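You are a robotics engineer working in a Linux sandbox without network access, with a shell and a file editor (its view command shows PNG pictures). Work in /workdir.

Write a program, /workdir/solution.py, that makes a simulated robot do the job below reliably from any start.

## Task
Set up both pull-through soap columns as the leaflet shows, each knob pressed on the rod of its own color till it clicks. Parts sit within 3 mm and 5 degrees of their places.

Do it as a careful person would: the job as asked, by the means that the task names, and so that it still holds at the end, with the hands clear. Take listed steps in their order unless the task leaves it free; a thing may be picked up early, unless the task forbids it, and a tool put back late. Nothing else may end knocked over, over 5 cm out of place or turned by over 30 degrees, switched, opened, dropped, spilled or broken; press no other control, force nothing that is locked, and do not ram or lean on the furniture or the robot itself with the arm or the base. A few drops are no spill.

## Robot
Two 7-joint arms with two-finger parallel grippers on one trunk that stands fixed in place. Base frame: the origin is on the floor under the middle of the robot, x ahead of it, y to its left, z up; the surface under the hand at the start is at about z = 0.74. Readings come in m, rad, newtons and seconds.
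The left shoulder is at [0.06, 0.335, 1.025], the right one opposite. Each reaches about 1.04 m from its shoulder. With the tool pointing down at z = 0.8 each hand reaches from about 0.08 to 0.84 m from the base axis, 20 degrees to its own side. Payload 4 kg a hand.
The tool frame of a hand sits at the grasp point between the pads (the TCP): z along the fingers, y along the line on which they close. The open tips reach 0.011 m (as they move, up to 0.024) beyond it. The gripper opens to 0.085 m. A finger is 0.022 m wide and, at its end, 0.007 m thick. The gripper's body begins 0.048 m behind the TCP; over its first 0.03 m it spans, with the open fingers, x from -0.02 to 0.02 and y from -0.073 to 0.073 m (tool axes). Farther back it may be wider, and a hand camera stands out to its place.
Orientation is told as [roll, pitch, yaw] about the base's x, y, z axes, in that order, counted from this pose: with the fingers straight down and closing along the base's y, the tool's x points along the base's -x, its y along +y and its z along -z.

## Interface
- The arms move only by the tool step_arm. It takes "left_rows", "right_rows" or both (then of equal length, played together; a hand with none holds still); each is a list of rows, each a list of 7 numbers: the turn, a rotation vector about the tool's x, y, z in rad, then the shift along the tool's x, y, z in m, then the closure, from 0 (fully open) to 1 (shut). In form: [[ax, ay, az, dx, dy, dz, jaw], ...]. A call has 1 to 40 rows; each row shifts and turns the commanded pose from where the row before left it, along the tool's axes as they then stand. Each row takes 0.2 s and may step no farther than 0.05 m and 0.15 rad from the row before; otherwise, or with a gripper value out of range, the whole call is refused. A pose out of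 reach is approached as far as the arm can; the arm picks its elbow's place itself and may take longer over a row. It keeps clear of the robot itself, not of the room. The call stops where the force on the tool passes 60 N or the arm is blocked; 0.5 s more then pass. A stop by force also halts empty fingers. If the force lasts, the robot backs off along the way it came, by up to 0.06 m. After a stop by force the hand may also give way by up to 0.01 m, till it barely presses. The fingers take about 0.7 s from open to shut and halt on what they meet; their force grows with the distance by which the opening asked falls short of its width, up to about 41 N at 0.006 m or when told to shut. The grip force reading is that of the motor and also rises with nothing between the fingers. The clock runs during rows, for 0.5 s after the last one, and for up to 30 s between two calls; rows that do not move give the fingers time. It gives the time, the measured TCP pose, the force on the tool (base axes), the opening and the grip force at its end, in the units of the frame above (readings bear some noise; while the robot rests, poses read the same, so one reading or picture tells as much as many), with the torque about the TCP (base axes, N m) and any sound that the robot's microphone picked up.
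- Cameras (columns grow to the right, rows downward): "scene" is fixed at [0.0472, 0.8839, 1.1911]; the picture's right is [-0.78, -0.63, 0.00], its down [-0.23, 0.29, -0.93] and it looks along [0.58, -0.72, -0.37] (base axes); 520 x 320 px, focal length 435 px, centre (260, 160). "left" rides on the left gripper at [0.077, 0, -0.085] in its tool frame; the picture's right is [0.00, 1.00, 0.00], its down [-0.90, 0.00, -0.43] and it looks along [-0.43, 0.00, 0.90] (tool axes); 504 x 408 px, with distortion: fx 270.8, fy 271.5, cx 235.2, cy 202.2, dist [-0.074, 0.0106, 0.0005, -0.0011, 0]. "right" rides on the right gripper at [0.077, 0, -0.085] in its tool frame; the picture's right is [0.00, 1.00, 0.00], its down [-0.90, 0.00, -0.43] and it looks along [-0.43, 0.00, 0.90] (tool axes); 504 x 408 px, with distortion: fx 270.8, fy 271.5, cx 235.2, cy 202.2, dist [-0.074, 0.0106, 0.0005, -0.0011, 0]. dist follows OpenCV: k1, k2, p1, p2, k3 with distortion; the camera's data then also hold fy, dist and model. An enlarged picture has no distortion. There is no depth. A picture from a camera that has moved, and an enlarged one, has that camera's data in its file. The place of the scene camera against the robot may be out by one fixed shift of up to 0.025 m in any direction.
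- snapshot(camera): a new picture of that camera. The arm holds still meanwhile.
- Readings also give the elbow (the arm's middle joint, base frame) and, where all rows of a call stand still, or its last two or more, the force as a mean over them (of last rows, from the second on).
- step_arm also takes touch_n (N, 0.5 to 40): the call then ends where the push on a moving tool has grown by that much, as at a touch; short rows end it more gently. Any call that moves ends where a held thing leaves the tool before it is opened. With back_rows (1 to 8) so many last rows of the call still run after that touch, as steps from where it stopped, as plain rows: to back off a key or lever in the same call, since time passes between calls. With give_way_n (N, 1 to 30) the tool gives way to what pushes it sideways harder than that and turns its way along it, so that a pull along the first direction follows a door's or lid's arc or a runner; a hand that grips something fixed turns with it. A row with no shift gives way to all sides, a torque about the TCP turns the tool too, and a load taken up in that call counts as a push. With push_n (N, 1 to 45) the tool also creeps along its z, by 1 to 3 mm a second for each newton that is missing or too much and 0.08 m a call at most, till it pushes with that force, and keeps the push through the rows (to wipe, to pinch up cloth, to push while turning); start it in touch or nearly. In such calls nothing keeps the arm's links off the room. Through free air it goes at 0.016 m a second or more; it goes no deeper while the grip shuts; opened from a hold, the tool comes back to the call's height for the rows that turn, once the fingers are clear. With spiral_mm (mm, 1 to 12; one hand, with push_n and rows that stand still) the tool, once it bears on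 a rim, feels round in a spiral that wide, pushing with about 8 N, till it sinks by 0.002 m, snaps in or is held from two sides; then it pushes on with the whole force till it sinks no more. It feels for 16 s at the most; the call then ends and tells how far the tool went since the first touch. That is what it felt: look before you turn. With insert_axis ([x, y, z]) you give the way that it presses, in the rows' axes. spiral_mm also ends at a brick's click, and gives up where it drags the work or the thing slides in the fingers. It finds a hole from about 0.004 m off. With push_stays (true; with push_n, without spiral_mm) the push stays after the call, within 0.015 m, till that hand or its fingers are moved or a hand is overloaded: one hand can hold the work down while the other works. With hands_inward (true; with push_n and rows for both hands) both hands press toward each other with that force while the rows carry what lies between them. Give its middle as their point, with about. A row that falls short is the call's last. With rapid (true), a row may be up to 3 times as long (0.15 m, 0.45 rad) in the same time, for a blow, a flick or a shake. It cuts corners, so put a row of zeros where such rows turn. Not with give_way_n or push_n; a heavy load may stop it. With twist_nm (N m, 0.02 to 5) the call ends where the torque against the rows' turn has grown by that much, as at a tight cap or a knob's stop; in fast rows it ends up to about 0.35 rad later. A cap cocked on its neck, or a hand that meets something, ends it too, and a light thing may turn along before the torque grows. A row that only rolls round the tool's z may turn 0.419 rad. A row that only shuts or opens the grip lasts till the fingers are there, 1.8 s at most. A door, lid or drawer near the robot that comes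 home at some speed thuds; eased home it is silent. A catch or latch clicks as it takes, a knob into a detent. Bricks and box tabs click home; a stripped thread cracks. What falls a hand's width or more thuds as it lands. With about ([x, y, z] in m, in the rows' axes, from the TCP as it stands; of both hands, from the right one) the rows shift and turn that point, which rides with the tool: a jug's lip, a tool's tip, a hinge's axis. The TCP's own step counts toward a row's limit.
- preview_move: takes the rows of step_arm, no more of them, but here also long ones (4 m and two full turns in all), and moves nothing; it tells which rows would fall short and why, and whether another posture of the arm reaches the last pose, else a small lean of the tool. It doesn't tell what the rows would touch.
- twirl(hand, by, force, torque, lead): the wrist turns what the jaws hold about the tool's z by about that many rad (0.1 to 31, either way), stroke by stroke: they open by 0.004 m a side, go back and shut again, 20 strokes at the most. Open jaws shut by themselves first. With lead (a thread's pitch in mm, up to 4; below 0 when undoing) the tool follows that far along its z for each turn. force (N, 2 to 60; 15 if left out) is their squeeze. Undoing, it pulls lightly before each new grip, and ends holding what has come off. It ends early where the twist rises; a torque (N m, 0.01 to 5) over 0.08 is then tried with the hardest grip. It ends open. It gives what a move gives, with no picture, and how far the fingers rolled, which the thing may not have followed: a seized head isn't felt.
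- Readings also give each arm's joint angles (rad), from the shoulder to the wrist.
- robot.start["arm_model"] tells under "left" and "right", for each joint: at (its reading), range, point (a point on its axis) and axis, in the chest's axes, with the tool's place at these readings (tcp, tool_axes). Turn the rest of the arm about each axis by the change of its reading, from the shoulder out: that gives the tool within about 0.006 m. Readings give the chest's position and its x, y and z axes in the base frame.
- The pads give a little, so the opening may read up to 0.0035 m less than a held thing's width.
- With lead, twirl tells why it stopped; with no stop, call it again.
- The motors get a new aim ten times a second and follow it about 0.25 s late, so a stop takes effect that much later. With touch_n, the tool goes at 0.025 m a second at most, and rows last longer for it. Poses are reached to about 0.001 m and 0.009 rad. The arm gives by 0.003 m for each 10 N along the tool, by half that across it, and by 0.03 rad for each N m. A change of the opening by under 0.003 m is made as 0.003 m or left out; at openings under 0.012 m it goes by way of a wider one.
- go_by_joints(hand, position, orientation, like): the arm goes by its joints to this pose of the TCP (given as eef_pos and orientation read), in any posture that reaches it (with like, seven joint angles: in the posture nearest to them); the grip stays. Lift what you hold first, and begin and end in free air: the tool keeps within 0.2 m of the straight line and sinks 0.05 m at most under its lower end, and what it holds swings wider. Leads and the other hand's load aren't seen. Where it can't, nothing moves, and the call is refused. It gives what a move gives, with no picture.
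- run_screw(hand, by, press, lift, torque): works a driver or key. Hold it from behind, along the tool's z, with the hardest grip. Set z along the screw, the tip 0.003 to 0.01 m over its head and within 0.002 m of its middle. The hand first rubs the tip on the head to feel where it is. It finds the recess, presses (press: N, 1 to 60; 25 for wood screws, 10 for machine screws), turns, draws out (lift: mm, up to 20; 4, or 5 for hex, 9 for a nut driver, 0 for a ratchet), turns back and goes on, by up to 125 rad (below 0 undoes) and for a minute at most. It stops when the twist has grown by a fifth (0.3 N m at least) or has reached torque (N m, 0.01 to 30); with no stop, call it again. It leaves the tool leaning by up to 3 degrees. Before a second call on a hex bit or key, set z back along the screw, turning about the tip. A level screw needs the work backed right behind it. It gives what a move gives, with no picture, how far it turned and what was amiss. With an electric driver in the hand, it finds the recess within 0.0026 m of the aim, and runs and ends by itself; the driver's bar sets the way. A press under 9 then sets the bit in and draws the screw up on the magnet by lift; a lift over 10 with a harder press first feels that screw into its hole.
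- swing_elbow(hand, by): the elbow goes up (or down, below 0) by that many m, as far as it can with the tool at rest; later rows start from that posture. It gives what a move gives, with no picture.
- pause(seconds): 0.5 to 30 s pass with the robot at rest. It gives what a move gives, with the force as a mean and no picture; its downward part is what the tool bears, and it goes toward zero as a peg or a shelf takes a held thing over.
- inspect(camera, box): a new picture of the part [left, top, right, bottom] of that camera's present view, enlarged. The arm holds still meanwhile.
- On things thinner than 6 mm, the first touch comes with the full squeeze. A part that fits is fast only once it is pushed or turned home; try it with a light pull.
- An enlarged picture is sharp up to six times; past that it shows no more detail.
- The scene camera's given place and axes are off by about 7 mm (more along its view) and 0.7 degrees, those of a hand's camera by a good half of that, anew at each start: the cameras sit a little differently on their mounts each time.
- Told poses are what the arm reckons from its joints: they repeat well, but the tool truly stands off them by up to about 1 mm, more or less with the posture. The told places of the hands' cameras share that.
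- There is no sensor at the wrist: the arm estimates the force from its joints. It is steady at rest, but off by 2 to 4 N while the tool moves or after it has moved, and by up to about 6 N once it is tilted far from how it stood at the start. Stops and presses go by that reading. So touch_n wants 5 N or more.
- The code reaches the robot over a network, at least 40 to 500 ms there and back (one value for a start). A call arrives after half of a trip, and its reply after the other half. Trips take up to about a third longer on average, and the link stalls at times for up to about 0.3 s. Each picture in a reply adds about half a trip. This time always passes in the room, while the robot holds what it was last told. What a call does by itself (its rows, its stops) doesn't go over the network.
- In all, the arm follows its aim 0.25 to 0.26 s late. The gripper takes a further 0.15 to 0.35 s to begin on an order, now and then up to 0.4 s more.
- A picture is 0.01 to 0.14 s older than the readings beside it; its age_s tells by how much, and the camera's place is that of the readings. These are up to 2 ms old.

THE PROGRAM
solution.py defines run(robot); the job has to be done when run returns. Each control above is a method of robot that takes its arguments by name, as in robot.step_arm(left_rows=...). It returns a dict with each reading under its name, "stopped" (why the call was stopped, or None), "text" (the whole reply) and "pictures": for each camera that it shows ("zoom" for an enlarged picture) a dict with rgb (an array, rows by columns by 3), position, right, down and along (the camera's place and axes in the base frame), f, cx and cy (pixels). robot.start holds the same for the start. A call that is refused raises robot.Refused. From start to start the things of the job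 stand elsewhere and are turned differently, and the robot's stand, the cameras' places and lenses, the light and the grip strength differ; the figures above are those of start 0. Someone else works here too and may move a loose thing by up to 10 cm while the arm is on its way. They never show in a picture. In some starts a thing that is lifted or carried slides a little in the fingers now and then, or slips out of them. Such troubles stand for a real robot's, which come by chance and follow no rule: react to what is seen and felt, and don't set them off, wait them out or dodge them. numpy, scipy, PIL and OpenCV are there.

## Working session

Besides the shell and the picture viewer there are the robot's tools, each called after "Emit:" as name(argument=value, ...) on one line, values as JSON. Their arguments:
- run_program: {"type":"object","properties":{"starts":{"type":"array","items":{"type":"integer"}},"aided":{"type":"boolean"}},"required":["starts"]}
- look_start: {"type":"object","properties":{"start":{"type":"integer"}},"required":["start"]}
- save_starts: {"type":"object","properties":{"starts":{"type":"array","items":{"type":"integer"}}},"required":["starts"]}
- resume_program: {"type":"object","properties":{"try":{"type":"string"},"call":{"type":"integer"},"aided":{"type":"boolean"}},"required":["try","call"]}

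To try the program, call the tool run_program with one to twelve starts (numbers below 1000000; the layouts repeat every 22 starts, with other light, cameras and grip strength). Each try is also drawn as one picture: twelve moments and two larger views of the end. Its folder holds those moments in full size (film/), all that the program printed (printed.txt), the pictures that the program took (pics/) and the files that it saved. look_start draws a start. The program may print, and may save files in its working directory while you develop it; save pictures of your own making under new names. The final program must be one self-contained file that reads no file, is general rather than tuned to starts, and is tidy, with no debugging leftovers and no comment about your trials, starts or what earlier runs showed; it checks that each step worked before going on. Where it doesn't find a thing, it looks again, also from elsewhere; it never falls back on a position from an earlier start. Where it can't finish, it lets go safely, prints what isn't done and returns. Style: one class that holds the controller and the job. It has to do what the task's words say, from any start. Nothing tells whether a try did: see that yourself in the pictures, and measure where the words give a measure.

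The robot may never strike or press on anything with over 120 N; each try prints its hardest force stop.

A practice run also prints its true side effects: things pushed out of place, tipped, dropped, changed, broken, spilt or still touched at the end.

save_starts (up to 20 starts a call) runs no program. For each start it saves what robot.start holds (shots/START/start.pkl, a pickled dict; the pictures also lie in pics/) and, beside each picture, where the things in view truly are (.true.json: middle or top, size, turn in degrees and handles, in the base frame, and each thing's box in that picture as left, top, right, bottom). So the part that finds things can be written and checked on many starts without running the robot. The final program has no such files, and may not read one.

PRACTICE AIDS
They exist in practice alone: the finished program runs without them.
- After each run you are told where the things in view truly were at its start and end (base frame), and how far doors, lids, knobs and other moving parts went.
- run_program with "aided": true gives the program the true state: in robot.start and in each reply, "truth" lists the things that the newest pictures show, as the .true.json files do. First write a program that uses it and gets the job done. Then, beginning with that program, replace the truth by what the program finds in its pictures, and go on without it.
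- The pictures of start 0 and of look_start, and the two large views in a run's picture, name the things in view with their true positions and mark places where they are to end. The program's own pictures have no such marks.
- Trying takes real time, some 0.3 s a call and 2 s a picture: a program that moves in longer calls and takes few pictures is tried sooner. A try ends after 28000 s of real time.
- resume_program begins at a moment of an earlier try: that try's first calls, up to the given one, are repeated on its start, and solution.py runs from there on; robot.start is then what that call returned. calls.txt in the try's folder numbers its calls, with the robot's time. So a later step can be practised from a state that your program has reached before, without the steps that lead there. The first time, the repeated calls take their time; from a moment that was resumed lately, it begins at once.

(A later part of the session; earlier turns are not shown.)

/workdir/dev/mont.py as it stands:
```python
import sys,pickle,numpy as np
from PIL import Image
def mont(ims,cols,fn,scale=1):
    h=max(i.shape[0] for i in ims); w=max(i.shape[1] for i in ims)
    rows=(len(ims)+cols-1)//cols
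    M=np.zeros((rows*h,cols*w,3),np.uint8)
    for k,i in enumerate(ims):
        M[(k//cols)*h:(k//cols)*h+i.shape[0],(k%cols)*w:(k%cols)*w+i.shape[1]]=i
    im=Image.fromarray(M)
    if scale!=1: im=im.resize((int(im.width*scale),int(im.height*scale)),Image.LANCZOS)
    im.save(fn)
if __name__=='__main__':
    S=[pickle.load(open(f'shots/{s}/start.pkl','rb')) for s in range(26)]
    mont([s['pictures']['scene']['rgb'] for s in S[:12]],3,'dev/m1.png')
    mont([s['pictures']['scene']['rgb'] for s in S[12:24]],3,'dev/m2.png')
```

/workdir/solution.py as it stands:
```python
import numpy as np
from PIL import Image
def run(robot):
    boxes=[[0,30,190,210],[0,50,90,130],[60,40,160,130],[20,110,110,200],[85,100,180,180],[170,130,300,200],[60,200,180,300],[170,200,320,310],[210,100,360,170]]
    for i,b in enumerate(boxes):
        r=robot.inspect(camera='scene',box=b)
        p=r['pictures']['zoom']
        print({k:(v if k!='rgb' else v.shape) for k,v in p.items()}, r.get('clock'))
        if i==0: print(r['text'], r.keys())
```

```bash
cd /workdir; ls -R runs/003_start3 | head -80; python3 - <<'E'
import sys,glob; sys.path.insert(0,'dev')
from mont import *
fs=sorted(glob.glob('runs/003_start3/pics/*zoom*.png'))
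mont([np.array(Image.open(f).convert('RGB')) for f in fs],3,'dev/m.png')
E
```

```text
runs/003_start3:
calls.txt
film
film.png
pics
printed.txt
solution.py

runs/003_start3/film:
00_0s.png
01_0s.png
02_0s.png
03_0s.png
04_0s.png
05_0s.png
06_2s.png
07_2s.png
08_2s.png
09_2s.png
10_2s.png
11_2s.png

runs/003_start3/pics:
000_left.json
000_left.png
000_right.json
000_right.png
000_scene.json
000_scene.png
001_zoom.json
001_zoom.png
002_zoom.json
002_zoom.png
003_zoom.json
003_zoom.png
004_zoom.json
004_zoom.png
005_zoom.json
005_zoom.png
006_zoom.json
006_zoom.png
007_zoom.json
007_zoom.png
008_zoom.json
008_zoom.png
009_zoom.json
009_zoom.png
```

View /workdir/dev/m.png

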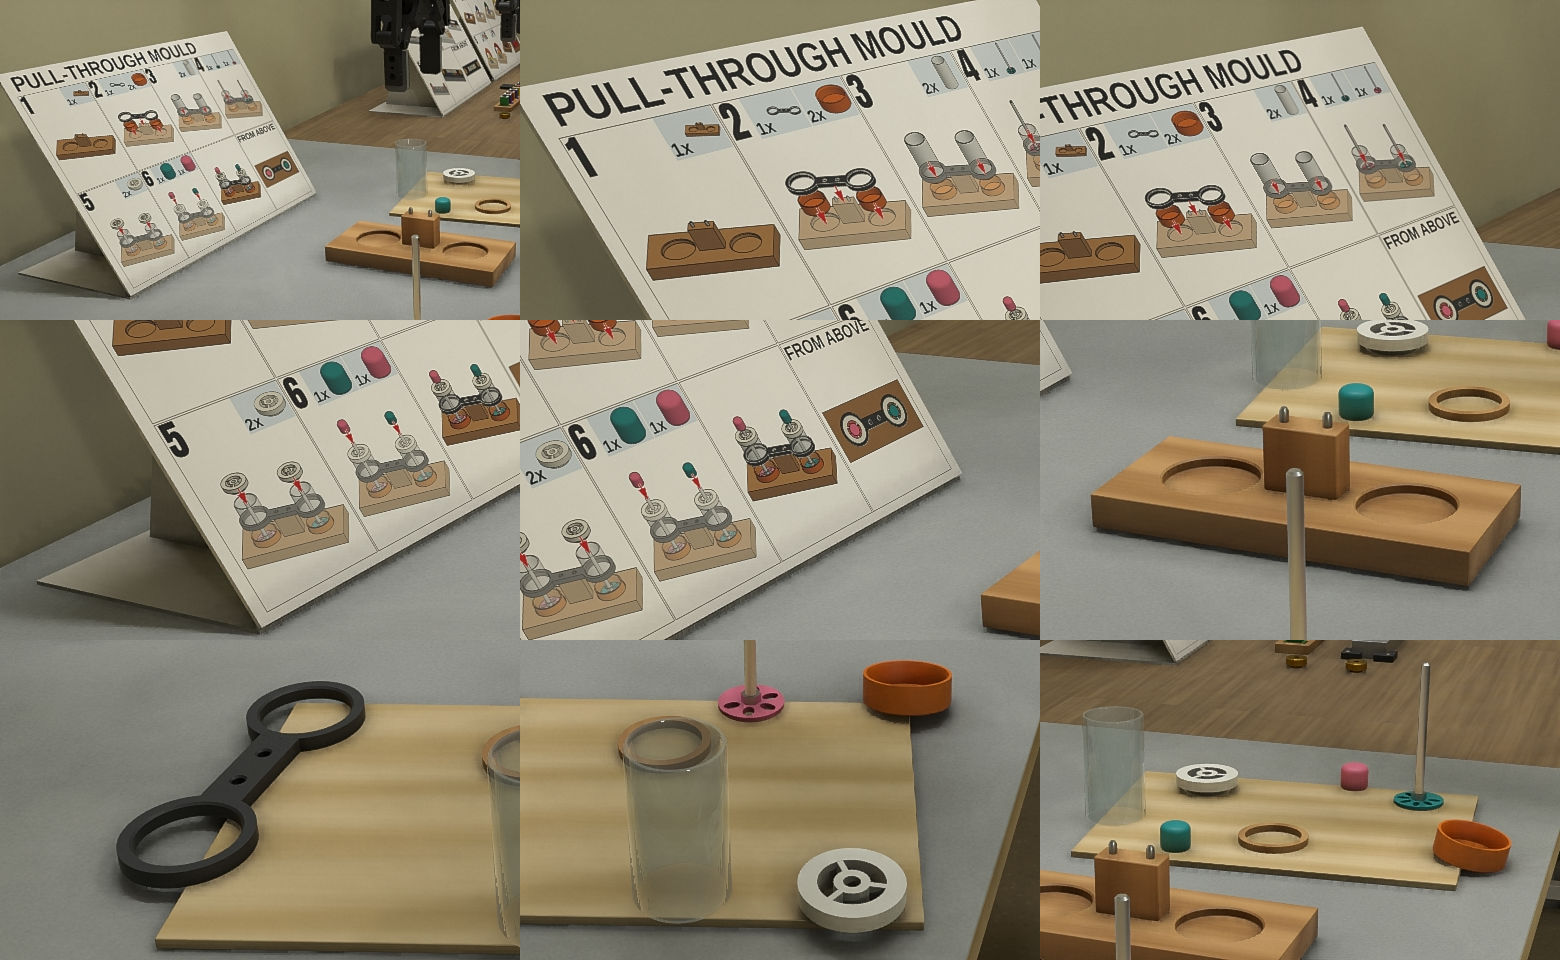

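```bash
cd /workdir; cat runs/003_start3/calls.txt | head -3; cat > dev/base.py <<'E'
import numpy as np, pickle, time
from scipy.spatial.transform import Rotation as Rot
R0=np.diag([-1.,1,-1])
def Rof(o): return Rot.from_euler('xyz',o).as_matrix()@R0
def oof(R): return Rot.from_matrix(R@R0).as_euler('xyz')
def down(yaw,pitch=0): return Rot.from_euler('z',yaw).as_matrix()@Rot.from_euler('y',pitch).as_matrix()@R0
class B:
    def __init__(s,robot):
        s.r=robot; s.last=dict(robot.start); s.log=[]; s.jaw={'left':0,'right':0}
    def call(s,name,**k):
        t=time.time()
        r=getattr(s.r,name)(**k)
        s.last.update({a:b for a,b in r.items() if a!='pictures'})
        s.log.append((name,k,dict(s.last),r.get('pictures')))
        s.dt=time.time()-t
        return r
    def pose(s,h): return np.array(s.last[h+'_eef_pos']),Rof(s.last[h+'_orientation'])
    def move(s,h,p,R,step=0.03,**k):
        p0,Rc=s.pose(h); p=np.array(p,float)
        rv=Rot.from_matrix(Rc.T@R).as_rotvec()
        n=int(max(1,np.ceil(np.linalg.norm(p-p0)/step),np.ceil(np.linalg.norm(rv)/0.14)))
        rows=[]; dR=Rot.from_rotvec(rv/n).as_matrix()
        for i in range(n):
            rows.append([*(rv/n),*(Rc.T@(p-p0)/n),s.jaw[h]]); Rc=Rc@dR
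        rows=[[float(x) for x in r] for r in rows]
        r=s.call('step_arm',**{h+'_rows':rows},**k)
        p1,R1=s.pose(h)
        print('move',h,n,'err',np.round((p1-p)*1000,1),np.round(Rot.from_matrix(R1@R.T).as_rotvec()*1000,1),r['stopped'],list(r['pictures']),round(s.dt,2),s.last['clock'],s.last[h+'_joint angles'],s.last[h+'_wrist_force'])
        return r
    def save(s): pickle.dump(s.log,open('log.pkl','wb'))
E
cat dev/base.py > solution.py; cat >> solution.py <<'E'
def aim(b,h,T,yaw,dist,pitch=0):
    R=down(yaw,pitch); al=R@np.array([-0.43,0,0.903]); c=np.array(T)-al*dist
    return b.move(h,c-R@np.array([0.077,0,-0.085]),R)
def run(robot):
    b=B(robot)
    r=b.move('right',[0.4,-0.45,1.05],down(0)); print(r['text'])
    T=[0.593,-0.04,0.77]
    for yaw,d in [(0,0.32),(-0.8,0.3),(-1.57,0.26),(0.8,0.3)]:
        aim(b,'left',T,yaw,d)
        r=b.call('snapshot',camera='left'); print(b.dt, r['text'])
        b.call('inspect',camera='left',box=[100,90,370,310]); print(b.dt)
    b.save()
E
```

```text
1 0.1 s inspect
2 0.3 s inspect
3 0.5 s inspect
```

Emit:
run_program(starts=[3])

```text
start 3: the program ran to its end; ended at 14 s after 13 calls; force stops 0; side effects: none; picture: runs/004_start3/film.png
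truly, at the start (base frame, m): column stand middle [0.593, -0.04, 0.777], turned -2.0 degrees; double ring yoke middle [0.688, 0.313, 0.75], turned 96.0 degrees; end cup middle [0.418, 0.141, 0.755], turned 67.0 degrees; column tube middle [0.482, 0.371, 0.791], turned -101.0 degrees; pink disc rod middle [0.515, 0.18, 0.809], turned 103.0 degrees; spoked rod guide middle [0.394, 0.355, 0.753], turned 37.0 degrees; end cup middle [0.39, -0.268, 0.755], turned 151.0 degrees; column tube middle [0.697, -0.275, 0.791], turned 155.0 degrees; teal disc rod middle [0.454, -0.387, 0.809], turned 46.0 degrees; spoked rod guide middle [0.645, -0.369, 0.753], turned -86.0 degrees; pink knob middle [0.518, -0.413, 0.757], turned -59.0 degrees; teal knob middle [0.622, -0.215, 0.757], turned -46.0 degrees; right column parts board middle [0.554, -0.304, 0.746], turned -86.0 degrees; left column parts board middle [0.534, 0.293, 0.746], turned -74.0 degrees
truly, at the end (base frame, m): column stand middle [0.593, -0.04, 0.777], turned -2.0 degrees; double ring yoke middle [0.688, 0.313, 0.75], turned 96.0 degrees; end cup middle [0.418, 0.141, 0.755], turned 67.0 degrees; column tube middle [0.482, 0.371, 0.791], turned -101.0 degrees; pink disc rod middle [0.515, 0.18, 0.809], turned 103.0 degrees; spoked rod guide middle [0.394, 0.355, 0.753], turned 37.0 degrees; end cup middle [0.39, -0.268, 0.755], turned 151.0 degrees; column tube middle [0.697, -0.275, 0.791], turned 155.0 degrees; teal disc rod middle [0.454, -0.387, 0.809], turned 46.0 degrees; spoked rod guide middle [0.645, -0.369, 0.753], turned -86.0 degrees; pink knob middle [0.518, -0.413, 0.757], turned -59.0 degrees; teal knob middle [0.622, -0.215, 0.757], turned -46.0 degrees; right column parts board middle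 [0.554, -0.304, 0.746], turned -86.0 degrees; left column parts board middle [0.534, 0.293, 0.746], turned -74.0 degrees; column mould leaflet middle [0.97, -0.036, 0.873], turned -95.0 degrees
move right 8 err [0.2 0.  0.5] [ 4. -4.  0.] None [] 1.68 2.2 [-1.332, 0.585, -1.593, 1.672, 0.585, 1.492, 2.827] [0.0, -0.6, 1.1]
clock: 2.2
left_eef_pos: [0.5197, 0.1617, 1.0376]
left_orientation: [0.002, 0.0, 0.0]
left_wrist_force: [0.2, -0.4, 0.4]
left_wrist_torque: [0.12, -0.14, 0.02]
left_width: 0.0852
left_grasp_force: 0.0
left_joint angles: [-0.066, 0.541, -0.728, 1.293, 0.354, 1.435, 2.506]
left_elbow: [0.2719, 0.3512, 1.388]
right_eef_pos: [0.4002, -0.45, 1.0505]
right_orientation: [0.004, -0.004, 0.0]
right_wrist_force: [0.0, -0.6, 1.1]
right_wrist_torque: [0.14, 0.21, -0.22]
right_width: 0.0852
right_grasp_force: 0.1
right_joint angles: [-1.332, 0.585, -1.593, 1.672, 0.585, 1.492, 2.827]
right_elbow: [0.1023, -0.553, 1.3791]
right joints allow a turn about the tool's z of: [6.283, -0.698]
chest position: [0.0, 0.0001, 1.0248]
chest axes: [[1.0, 0.0, 0.0], [0.0, 1.0, -0.0001], [0.0, 0.0001, 1.0]]
move left 8 err [-0.1  0.  -0.3] [5. 0. 0.] None [] 1.49 4.4 [0.414, 0.84, -0.641, 0.942, 0.466, 1.484, 2.22] [-2.1, -0.9, 0.3]
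1.0382773876190186 taken
0.7484836578369141
move left 6 err [-0.3 -0.2  0.1] [-9.9 -2.7 -6. ] None [] 2.01 6.7 [0.264, 0.88, -0.808, 1.009, 0.592, 1.45, 3.021] [-2.2, -1.1, 1.2]
1.2411260604858398 taken
0.7245025634765625
move left 6 err [-23.2   2.6  20.4] [  1.5   2.4 458. ] None [] 1.79 9.5 [0.222, 1.407, -2.042, 0.962, 1.707, 2.051, 3.061] [-0.6, 0.1, 1.7]
0.989647388458252 taken
0.6283550262451172
move left 14 err [ 0.1  0.1 -1. ] [ 2.9 -2.8  1. ] None [] 2.61 13.3 [0.377, 1.199, -1.515, 0.721, 1.283, 1.812, 1.218] [-1.3, -0.1, 2.5]
1.1473140716552734 taken
0.6242580413818359
```

```bash
cd /workdir; ls runs/004_start3 runs/004_start3/pics; ls; cat runs/004_start3/pics/00[12]*.json; cat > dev/show.py <<'E'
import sys,glob; sys.path.insert(0,'/workdir/dev')
from mont import *
fs=[]
for a in sys.argv[2:]: fs+=sorted(glob.glob(a))
print(fs)
mont([np.array(Image.open(f).convert('RGB')) for f in fs],int(sys.argv[1]),'/workdir/dev/m.png')
E
python3 dev/show.py 3 'runs/004_start3/pics/00[12]*.png' 'runs/004_start3/pics/00[468]*.png' 'runs/004_start3/pics/005*.png'
```

```text
runs/004_start3:
calls.txt
film
film.png
log.pkl
pics
printed.txt
solution.py

runs/004_start3/pics:
000_left.json
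000_left.png
000_right.json
000_right.png
000_scene.json
000_scene.png
003_left.json
003_left.png
004_zoom.json
004_zoom.png
007_left.json
007_left.png
008_zoom.json
008_zoom.png
010_left.json
010_left.png
011_zoom.json
011_zoom.png
014_left.json
014_left.png
015_zoom.json
015_zoom.png
dev
pics
runs
shots
solution.py
start0
['runs/004_start3/pics/004_zoom.png', 'runs/004_start3/pics/008_zoom.png']cat: 'runs/004_start3/pics/00[12]*.json': No such file or directory
```

View /workdir/dev/m.png

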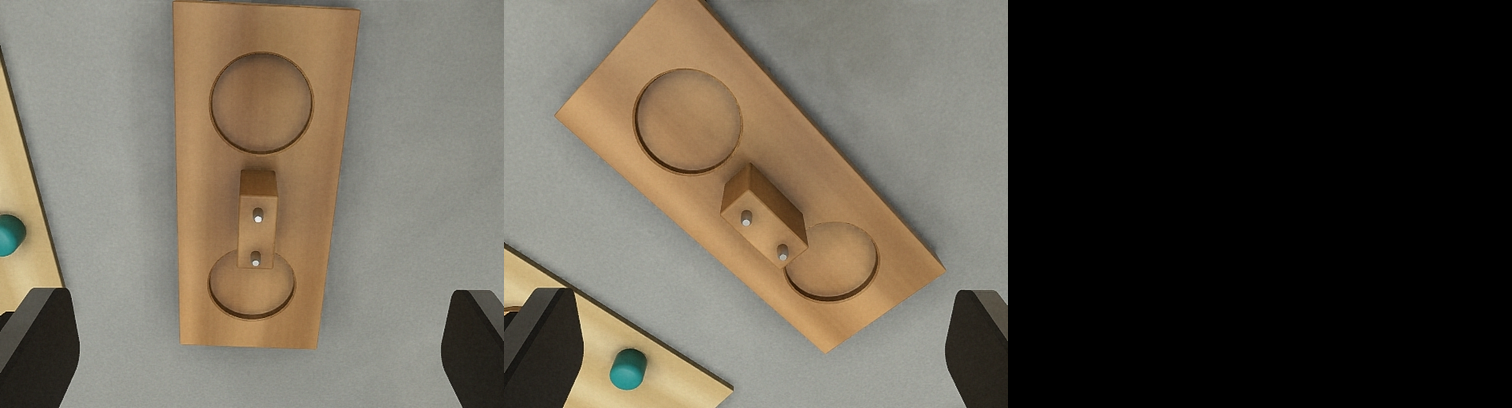

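```bash
cd /workdir; cat >> dev/base.py <<'E'
def aim(b,h,T,yaw,dist,pitch=0):
    R=down(yaw,pitch); al=R@np.array([-0.43,0,0.903]); c=np.array(T)-al*dist
    p=c-R@np.array([0.077,0,-0.085])
    p0,Rc=b.pose(h)
    return b.move(h,p,R)
def zoom(b,h,T,rad):
    p,R=b.pose(h); c=p+R@np.array([0.077,0,-0.085])
    d=R.T@(np.array(T)-c); x=d[1]; y=d@[-0.903,0,-0.43]; z=d@[-0.43,0,0.903]
    u=235+271*x/z; v=202+271*y/z; r=max(271*rad/z,34)
    return b.call('inspect',camera=h,box=[int(max(0,u-r*1.23)),int(max(0,v-r)),int(min(504,u+r*1.23)),int(min(408,v+r))])
E
cat dev/base.py > solution.py; cat >> solution.py <<'E'
def run(robot):
    b=B(robot)
    r=b.move('right',[0.35,-0.5,1.05],down(0))
    T=[0.593,-0.04,0.77]
    for yaw,d,pt in [(0,0.30,0),(0.8,0.3,0.2),(1.57,0.3,-0.3),(2.4,0.3,0),(3.14,0.28,0.2),(4.0,0.3,0),(4.7,0.3,0.2),(3.14,0.3,0.4)]:
        aim(b,'left',T,yaw,d,pt); zoom(b,'left',T,0.125)
        zoom(b,'left',[0.593,-0.04,0.805],0.035)
    for T,rad,d in [([0.688,0.313,0.75],0.1,0.25),([0.482,0.371,0.791],0.055,0.26),([0.515,0.18,0.809],0.07,0.28),([0.394,0.355,0.753],0.035,0.29),([0.418,0.141,0.755],0.035,0.29)]:
        for yaw,pt in [(3.14,0.2),(1.57,-0.35),(0,0),(1.57,0.4)]:
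            aim(b,'left',T,yaw,d,pt); zoom(b,'left',T,rad)
            if rad==0.07: zoom(b,'left',[0.515,0.18,0.752],0.025); zoom(b,'left',[0.515,0.18,0.865],0.012)
    b.save()
E
```

```text
(no output)
```

Emit:
run_program(starts=[3])

```text
start 3: the program ran to its end; ended at 94 s after 73 calls; force stops 0; side effects: none; picture: runs/005_start3/film.png
truly, at the start (base frame, m): column stand middle [0.593, -0.04, 0.777], turned -2.0 degrees; double ring yoke middle [0.688, 0.313, 0.75], turned 96.0 degrees; end cup middle [0.418, 0.141, 0.755], turned 67.0 degrees; column tube middle [0.482, 0.371, 0.791], turned -101.0 degrees; pink disc rod middle [0.515, 0.18, 0.809], turned 103.0 degrees; spoked rod guide middle [0.394, 0.355, 0.753], turned 37.0 degrees; end cup middle [0.39, -0.268, 0.755], turned 151.0 degrees; column tube middle [0.697, -0.275, 0.791], turned 155.0 degrees; teal disc rod middle [0.454, -0.387, 0.809], turned 46.0 degrees; spoked rod guide middle [0.645, -0.369, 0.753], turned -86.0 degrees; pink knob middle [0.518, -0.413, 0.757], turned -59.0 degrees; teal knob middle [0.622, -0.215, 0.757], turned -46.0 degrees; right column parts board middle [0.554, -0.304, 0.746], turned -86.0 degrees; left column parts board middle [0.534, 0.293, 0.746], turned -74.0 degrees
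truly, at the end (base frame, m): column stand middle [0.593, -0.04, 0.777], turned -2.0 degrees; double ring yoke middle [0.688, 0.313, 0.75], turned 96.0 degrees; end cup middle [0.418, 0.141, 0.755], turned 67.0 degrees; column tube middle [0.482, 0.371, 0.791], turned -101.0 degrees; pink disc rod middle [0.515, 0.18, 0.809], turned 103.0 degrees; spoked rod guide middle [0.394, 0.355, 0.753], turned 37.0 degrees; end cup middle [0.39, -0.268, 0.755], turned 151.0 degrees; column tube middle [0.697, -0.275, 0.791], turned 155.0 degrees; teal disc rod middle [0.454, -0.387, 0.809], turned 46.0 degrees; spoked rod guide middle [0.645, -0.369, 0.753], turned -86.0 degrees; pink knob middle [0.518, -0.413, 0.757], turned -59.0 degrees; teal knob middle [0.622, -0.215, 0.757], turned -46.0 degrees; left column parts board middle [0.534, 0.293, 0.746], turned -74.0 degrees; right column parts board middle [0.554, -0.304, 0.746], turned -86.0 degrees
 4.2 33.3 [0.293, 1.012, -0.042, 0.834, 0.37, 1.417, 1.175] [0.4, 0.0, 1.3]
move left 12 err [0.3 0.  0.6] [-2.  0.  0.] None [] 3.03 36.5 [-0.216, 0.876, -0.538, 1.117, 0.426, 1.251, 2.852] [-0.2, -1.5, 1.0]
move left 12 err [0.2 1.  0.5] [7.  4.6 2.1] None [] 3.66 39.8 [-0.346, 0.981, -0.375, 0.911, -0.082, 1.337, 1.71] [-1.6, -1.7, 2.0]
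move left 12 err [-0.5 -0.1 -0.8] [-3.9 -6.   2.4] None [] 4.02 43.0 [-0.042, 0.262, 0.096, 1.936, -0.08, 0.742, 0.183] [-0.7, -0.4, 2.0]
move left 12 err [-0.  -0.4 -0.1] [ 1.   3.8 -2.6] None [] 4.96 46.3 [0.218, 0.492, -0.173, 1.719, 0.454, 1.117, 0.962] [-1.8, 0.2, 1.7]
move left 12 err [0.8 0.4 0.2] [-5. -3. -7.] None [] 4.66 49.5 [-0.579, 0.38, -0.623, 1.834, 0.255, 1.005, 3.002] [-1.0, -0.5, 0.5]
move left 12 err [-1.2  0.3 -0.3] [2.  4.6 4.1] None [] 4.71 52.7 [-0.641, 0.513, -0.328, 1.644, -0.232, 1.157, 2.018] [-1.9, -0.9, 2.1]
move left 12 err [ 0.8 -0.7  0.3] [ 4.9 -6.   3. ] None [] 3.84 56.0 [0.731, 0.372, 0.515, 1.674, -0.148, 0.944, -0.188] [-1.6, -0.3, 1.1]
move left 12 err [-0.5  1.1 -0.4] [ 3.   1.9 -0.3] None [] 4.41 59.6 [0.742, 0.723, 0.162, 1.173, 0.182, 1.463, 0.925] [-0.1, -0.5, 2.2]
move left 12 err [ 0.3 -0.1 -0.1] [-5.  4. -4.] None [] 4.06 63.2 [0.145, 0.389, -0.279, 1.62, 0.108, 1.148, 2.697] [0.8, -0.4, 2.1]
move left 12 err [0.3 0.3 0.4] [-5.  0.  1.] None [] 3.41 66.8 [-0.01, 0.429, -0.019, 1.611, -0.44, 1.138, 1.758] [-1.8, -0.3, 2.1]
move left 12 err [-0.1  0.3  0.5] [ 6.9 -3.   1.4] None [] 3.95 70.4 [0.208, 0.103, 0.321, 2.18, -0.079, 0.663, 0.168] [-1.3, -0.3, 0.4]
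move left 12 err [-0.2 -1.2  0.3] [-4.   3.8  0.4] None [] 4.39 73.6 [0.517, 0.387, 0.016, 1.96, 0.353, 1.0, 0.846] [-0.6, -0.4, 1.0]
move left 12 err [0.5 1.1 0. ] [-3. -4. -3.] None [] 3.03 76.9 [-0.75, 0.173, -0.735, 2.143, 0.147, 0.871, 3.075] [0.1, -0.9, 1.9]
move left 12 err [-0.7 -0.5 -0.7] [4. 0. 3.] None [] 3.37 80.0 [-0.791, 0.361, -0.414, 1.941, -0.26, 1.038, 2.11] [-0.5, 1.2, 3.9]
move left 12 err [0.7 0.3 0.2] [2.9 1.  1.8] None [] 3.42 83.8 [0.819, 0.271, 0.339, 1.957, 0.012, 0.756, -0.508] [-0.5, 0.1, 2.7]
move left 12 err [-0.3 -0.2 -0.6] [ 1.   2.8 -2. ] None [] 2.82 87.0 [0.808, 0.684, -0.054, 1.408, 0.269, 1.332, 0.618] [-1.3, 0.2, 0.7]
move left 12 err [-0.4  0.   0.3] [-3. -4. -2.] None [] 4.65 90.3 [0.136, 0.312, -0.517, 1.936, 0.188, 0.935, 2.4] [-0.8, -1.0, 0.6]
move left 12 err [-0.1  0.5 -0.6] [ 2.   2.8 -1.2] None [] 4.41 93.6 [-0.117, 0.319, -0.297, 1.979, -0.412, 0.838, 1.682] [-1.2, 0.4, 2.4]
```

```bash
cd /workdir; python3 - <<'E'
import sys,glob,pickle; sys.path.insert(0,'dev')
from mont import *
L=pickle.load(open('runs/005_start3/log.pkl','rb'))
P=[l[3]['zoom']['rgb'] for l in L if l[0]=='inspect']
print(len(P))
mont([P[i] for i in [1,3,5,14,15,4,16,17,19]],3,'dev/m.png')
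mont([P[i] for i in [20,21,23,24,25,26,31,38,39,37,41,43]],3,'dev/m2.png')
E
```

```text
44
```

View /workdir/dev/m.png

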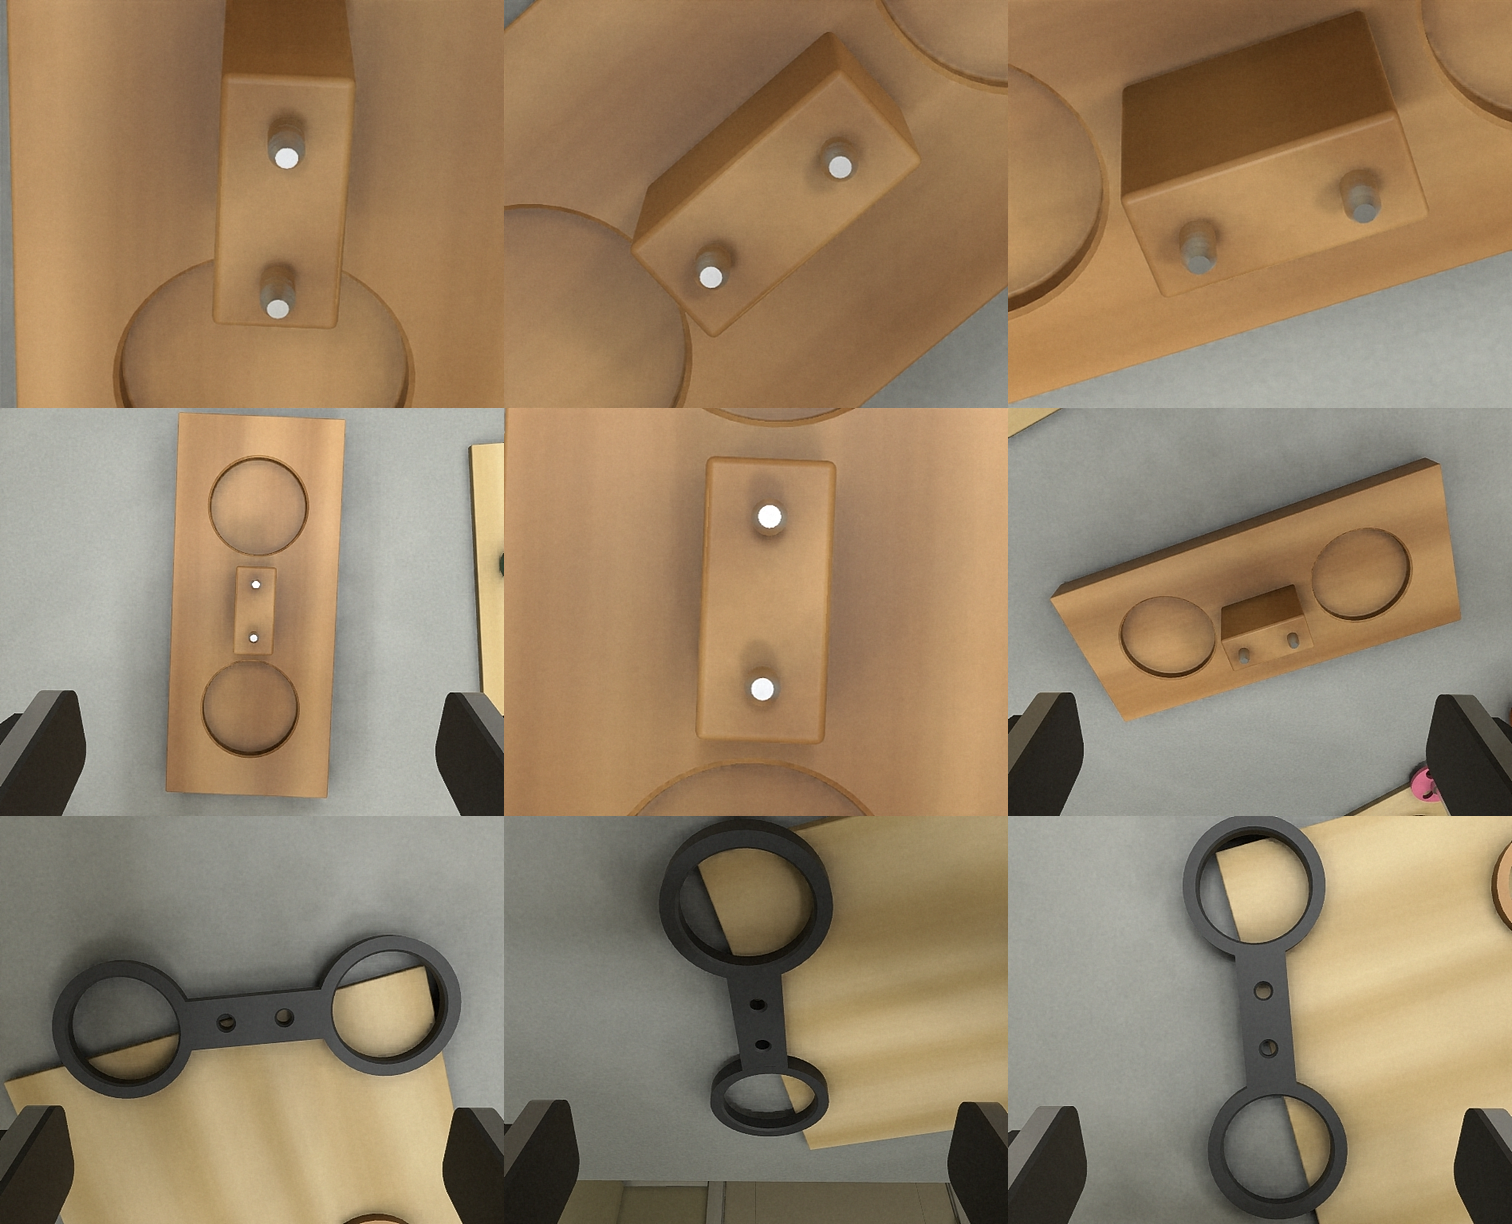

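View /workdir/dev/m2.png

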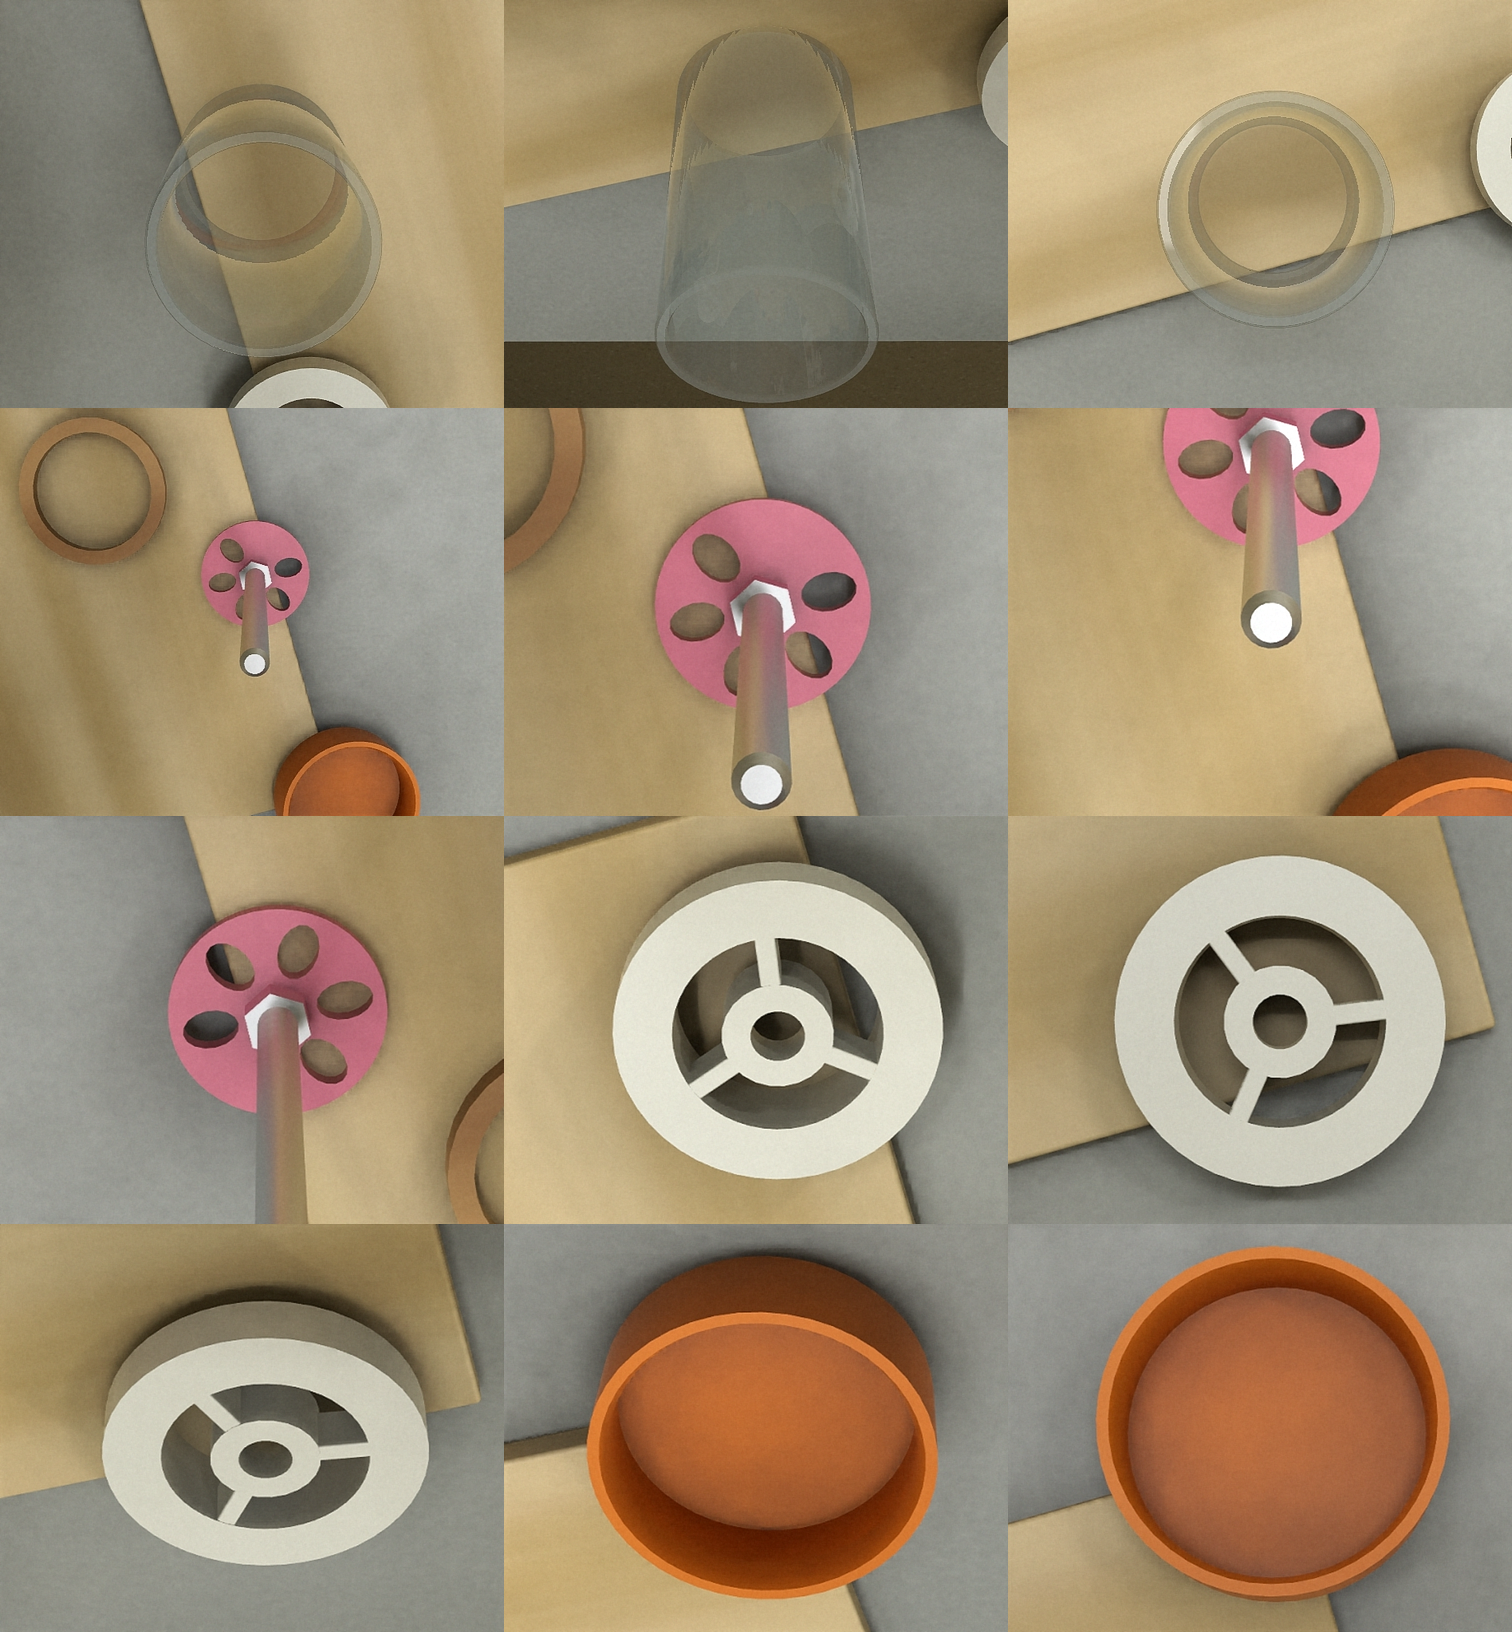

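```bash
cd /workdir; cat > dev/geo.py <<'E'
# dev tool: measure dims by bundle adjustment
import numpy as np, cv2, pickle
from scipy.spatial.transform import Rotation as Rot
from scipy.optimize import least_squares
def rv(v): return Rot.from_rotvec(v).as_matrix()
def mkview(p):
    return dict(img=cv2.GaussianBlur(p['rgb'].astype(np.float32),(0,0),0.7),rgb=p['rgb'],pos=np.array(p['position']),A=Rot.from_matrix(np.array([p['right'],p['down'],p['along']]).T).as_matrix(),f=p['f'],fy=p.get('fy',p['f']),cx=p['cx'],cy=p['cy'])
def proj(v,c,A,X):
    x=(X-c)@A
    return np.stack([v['cx']+v['f']*x[:,0]/x[:,2],v['cy']+v['fy']*x[:,1]/x[:,2]],1)
def inside(sh,P,m=0.0002):
    def one(s,m):
        if s[0]=='c': return (np.hypot(P[...,0]-s[1],P[...,1]-s[2])<s[3]-m)&(P[...,2]>s[4]+m)&(P[...,2]<s[5]-m)
        return (abs(P[...,0])<s[1]-m)&(abs(P[...,1])<s[2]-m)&(P[...,2]>s[3]+m)&(P[...,2]<s[4]-m)
    r=np.zeros(P.shape[:-1],bool)
    for sign,s in sh['solids']:
        r = r|one(s,m) if sign>0 else r&~one(s,-m)
    return r
def pts(sh,eye):
    P=[];T=[];G=[]
    for k,(x,y,r,z,n) in enumerate(sh.get('circles',[])):
        a=np.arange(n)*2*np.pi/n
        P.append(np.stack([x+r*np.cos(a),y+r*np.sin(a),z+0*a],1));T.append(np.stack([-np.sin(a),np.cos(a),0*a],1));G+=[k]*n
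    L=list(sh.get('lines',[]))
    for x,y,r,z0,z1,n in sh.get('barrels',[]):
        d=np.hypot(eye[0]-x,eye[1]-y); a0=np.arctan2(eye[1]-y,eye[0]-x); h=np.arccos(min(1,r/d))
        for s in(-1,1):
            q=[x+r*np.cos(a0+s*h),y+r*np.sin(a0+s*h)]; L.append((q+[z0],q+[z1],n))
    for k,(a,b,n) in enumerate(L):
        a=np.array(a);b=np.array(b);s=(np.arange(n)+.5)/n
        P.append(a+s[:,None]*(b-a));T.append(np.tile((b-a)/np.linalg.norm(b-a),(n,1)));G+=[100+k]*n
    return np.vstack(P),np.vstack(T),np.array(G)
def cam(v,m,e):
    A=v['A']@rv(m[3:]); c=v['pos']+v['A']@m[:3]
    return c+e[:3],rv(e[3:])@A
def match(v,c,A,sh,t,R,L):
    eye=R.T@(c-t); P,T,G=pts(sh,eye)
    d=eye-P; d/=np.linalg.norm(d,axis=1)[:,None]
    s=np.concatenate([np.arange(.0006,.012,.0005),np.arange(.012,.13,.0015)])
    vis=~inside(sh,P[:,None]+d[:,None]*s[None,:,None]).any(1)
    X=P@R.T+t; u=proj(v,c,A,X); tt=proj(v,c,A,X+1e-4*T@R.T)-u; tt/=np.linalg.norm(tt,axis=1)[:,None]+1e-12
    n=np.stack([-tt[:,1],tt[:,0]],1)
    vis&=(u[:,0]>4)&(u[:,0]<500)&(u[:,1]>4)&(u[:,1]<403)
    ss=np.arange(-L-1,L+1.01,.5); prof=0
    for k in(-1.5,0,1.5):
        q=(u[:,None]+n[:,None]*ss[None,:,None]+k*tt[:,None]-0.5*0).astype(np.float32)
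        prof=prof+cv2.remap(v['img'],q[...,0]-OFF,q[...,1]-OFF,cv2.INTER_LINEAR,borderMode=cv2.BORDER_REPLICATE)/3
    g=np.linalg.norm(prof[:,2:]-prof[:,:-2],axis=2); ss=ss[1:-1]
    pk=(g[:,1:-1]>g[:,:-2])&(g[:,1:-1]>=g[:,2:])&(g[:,1:-1]>2.5)
    sc=pk*np.sqrt(g[:,1:-1])*np.exp(-.5*(ss[1:-1]/(L*.5))**2)
    j=sc.argmax(1)+1; i=np.arange(len(j)); a,b,cc=g[i,j-1],g[i,j],g[i,j+1]
    off=ss[j]+.25*(a-cc)/(a-2*b+cc-1e-9)
    ok=vis&(sc.max(1)>0)
    return dict(ok=ok,vis=vis,q=u+n*off[:,None],n=n,eye=eye,G=G,u=u)
OFF=0.0
def bundle(views,shape,dims,free,t,r,mount,posesig,fitmount=False,Ls=(20,14,10,6,4,3,2),sv=(.0004,.0015)):
    nv=len(views)
    x=np.concatenate([t,r,mount,np.zeros(6*nv),[dims[k] for k in free]]); x0=x.copy()
    sig=np.concatenate([posesig,[.004]*3+[.007]*3 if fitmount else [1e-7]*6,([sv[0]]*3+[sv[1]]*3)*nv,[.003]*len(free)])
    def un(x): return x[:3],rv([x[3],x[4],0])@rv([0,0,x[5]]),x[6:12],x[12:12+6*nv].reshape(-1,6),shape({**dims,**dict(zip(free,x[12+6*nv:]))})
    for it,L in enumerate(Ls):
        t,R,m,E,sh=un(x)
        M=[match(v,*cam(v,m,e),sh,t,R,max(2,L*v['f']/1000)) for v,e in zip(views,E)]
        s2=sig.copy()
        if it<2: s2[12+6*nv:]=1e-6
        def res(y,raw=False):
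            x=x0+y*s2; t,R,m,E,sh=un(x); out=[]
            for v,e,k in zip(views,E,M):
                P,_,_=pts(sh,k['eye']); o=k['ok']
                out.append(((proj(v,*cam(v,m,e),P[o]@R.T+t)-k['q'][o])*k['n'][o]).sum(1))
            if raw: return out
            o=np.concatenate(out); c=max(.4,L/5); o=np.sign(o)*np.sqrt(c*c*np.log1p((o/c)**2))/.5
            return np.concatenate([o,y])
        s=least_squares(res,(x-x0)/s2*(s2>2e-6),method='lm',max_nfev=8*len(x)); x=x0+s.x*s2
    sd=np.sqrt(np.diag(np.linalg.inv(s.jac.T@s.jac)))*s2
    t,R,m,E,sh=un(x); rr=res(s.x,True)
    print('t',t.round(4),'r',np.degrees(x[3:6]).round(2),'mount',(m*1000).round(2),'sd',(sd[6:12]*1000).round(2))
    print('view err',(np.abs(E).max(0)*1000).round(2),'med res',[round(float(np.median(abs(r))),2) for r in rr])
    print({k:(round(float(a*1000),2),round(float(b*1000),2)) for k,a,b in zip(free,x[12+6*nv:],sd[12+6*nv:])})
    ims=[]
    for v,e,k in zip(views,E,M):
        im=v['rgb'].copy(); P,_,_=pts(sh,k['eye']); u=proj(v,*cam(v,m,e),P@R.T+t)
        for p,o,w in zip(u,k['ok'],k['vis']):
            if w: cv2.circle(im,(int(p[0]*16),int(p[1]*16)),14,(0,255,0) if o else (255,0,0),-1,cv2.LINE_AA,4)
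        ims.append(im)
    return x,ims
def rect(a,b,z,n,m,e=.9): return [([-a*e,s*b,z],[a*e,s*b,z],n) for s in(-1,1)]+[([s*a,-b*e,z],[s*a,b*e,z],m) for s in(-1,1)]
E
cat > dev/g1.py <<'E'
import sys; sys.path.insert(0,'/workdir/dev')
from geo import *; import geo; from mont import mont
L=pickle.load(open('runs/005_start3/log.pkl','rb'))
P=[l[3]['zoom'] for l in L if l[0]=='inspect']
print({k:v for k,v in P[0].items() if k!='rgb'})
V=[mkview(p) for p in P]
def stand(d):
    return dict(solids=[(1,('b',d['a'],d['b'],0,d['h'])),(1,('b',d['ba'],d['bb'],0,d['bh']))]+[(-1,('c',s*d['px'],0,d['pr'],d['pz'],.05)) for s in(-1,1)],
      circles=[(s*d['px'],0,r,z,n) for s in(-1,1) for r,z,n in[(d['pr'],d['pz'],40),(d['pr2'],d['h'],48)]]+[(s*d['nx'],0,d['nr'],d['nz'],16) for s in(-1,1)],
      lines=rect(d['a'],d['b'],d['h'],30,14)+rect(d['ba'],d['bb'],d['bh'],8,4,.8))
d=dict(a=.12,b=.052,h=.022,ba=.025,bb=.011,bh=.065,px=.064,pr=.031,pr2=.032,pz=.014,nx=.015,nr=.002,nz=.075)
x,ims=bundle(V[:16:2],stand,d,['h','px','pr','pr2','pz','bh','ba','bb'],[.593,-.04,.74],[0,0,np.radians(-2)],np.zeros(6),[.001,.001,1e-5,1e-5,1e-5,.01],True,Ls=(40,30,20,14,10,6,4,3))
mont(ims[:6],3,'dev/m.png')
E
time python3 dev/g1.py
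```

```text
{'position': array([ 0.4636, -0.0408,  1.0408]), 'right': array([-8.0e-04,  1.0e+00,  4.3e-03]), 'down': array([ 0.9027, -0.001 ,  0.4302]), 'along': array([ 0.4302,  0.0043, -0.9027]), 'f': 474.3, 'cx': 253.6, 'cy': 206.4, 'age_s': 0.121}
t [ 0.5928 -0.0389  0.74  ] r [ 0.   -0.   -2.37] mount [-2.2   4.94  6.39 10.92  1.41 -3.41] sd [0.35 0.23 0.2  0.84 1.23 3.1 ]
view err [0.44 0.32 0.67 1.54 3.94 1.41] med res [0.37, 0.38, 0.48, 0.41, 0.36, 0.41, 0.39, 0.38]
{'h': (23.14, 0.14), 'px': (63.83, 0.02), 'pr': (30.77, 0.04), 'pr2': (30.82, 0.02), 'pz': (16.73, 0.2), 'bh': (65.9, 0.13), 'ba': (23.14, 0.05), 'bb': (10.36, 0.03)}
real	0m12.396s
user	0m12.298s
sys	0m0.264s
```

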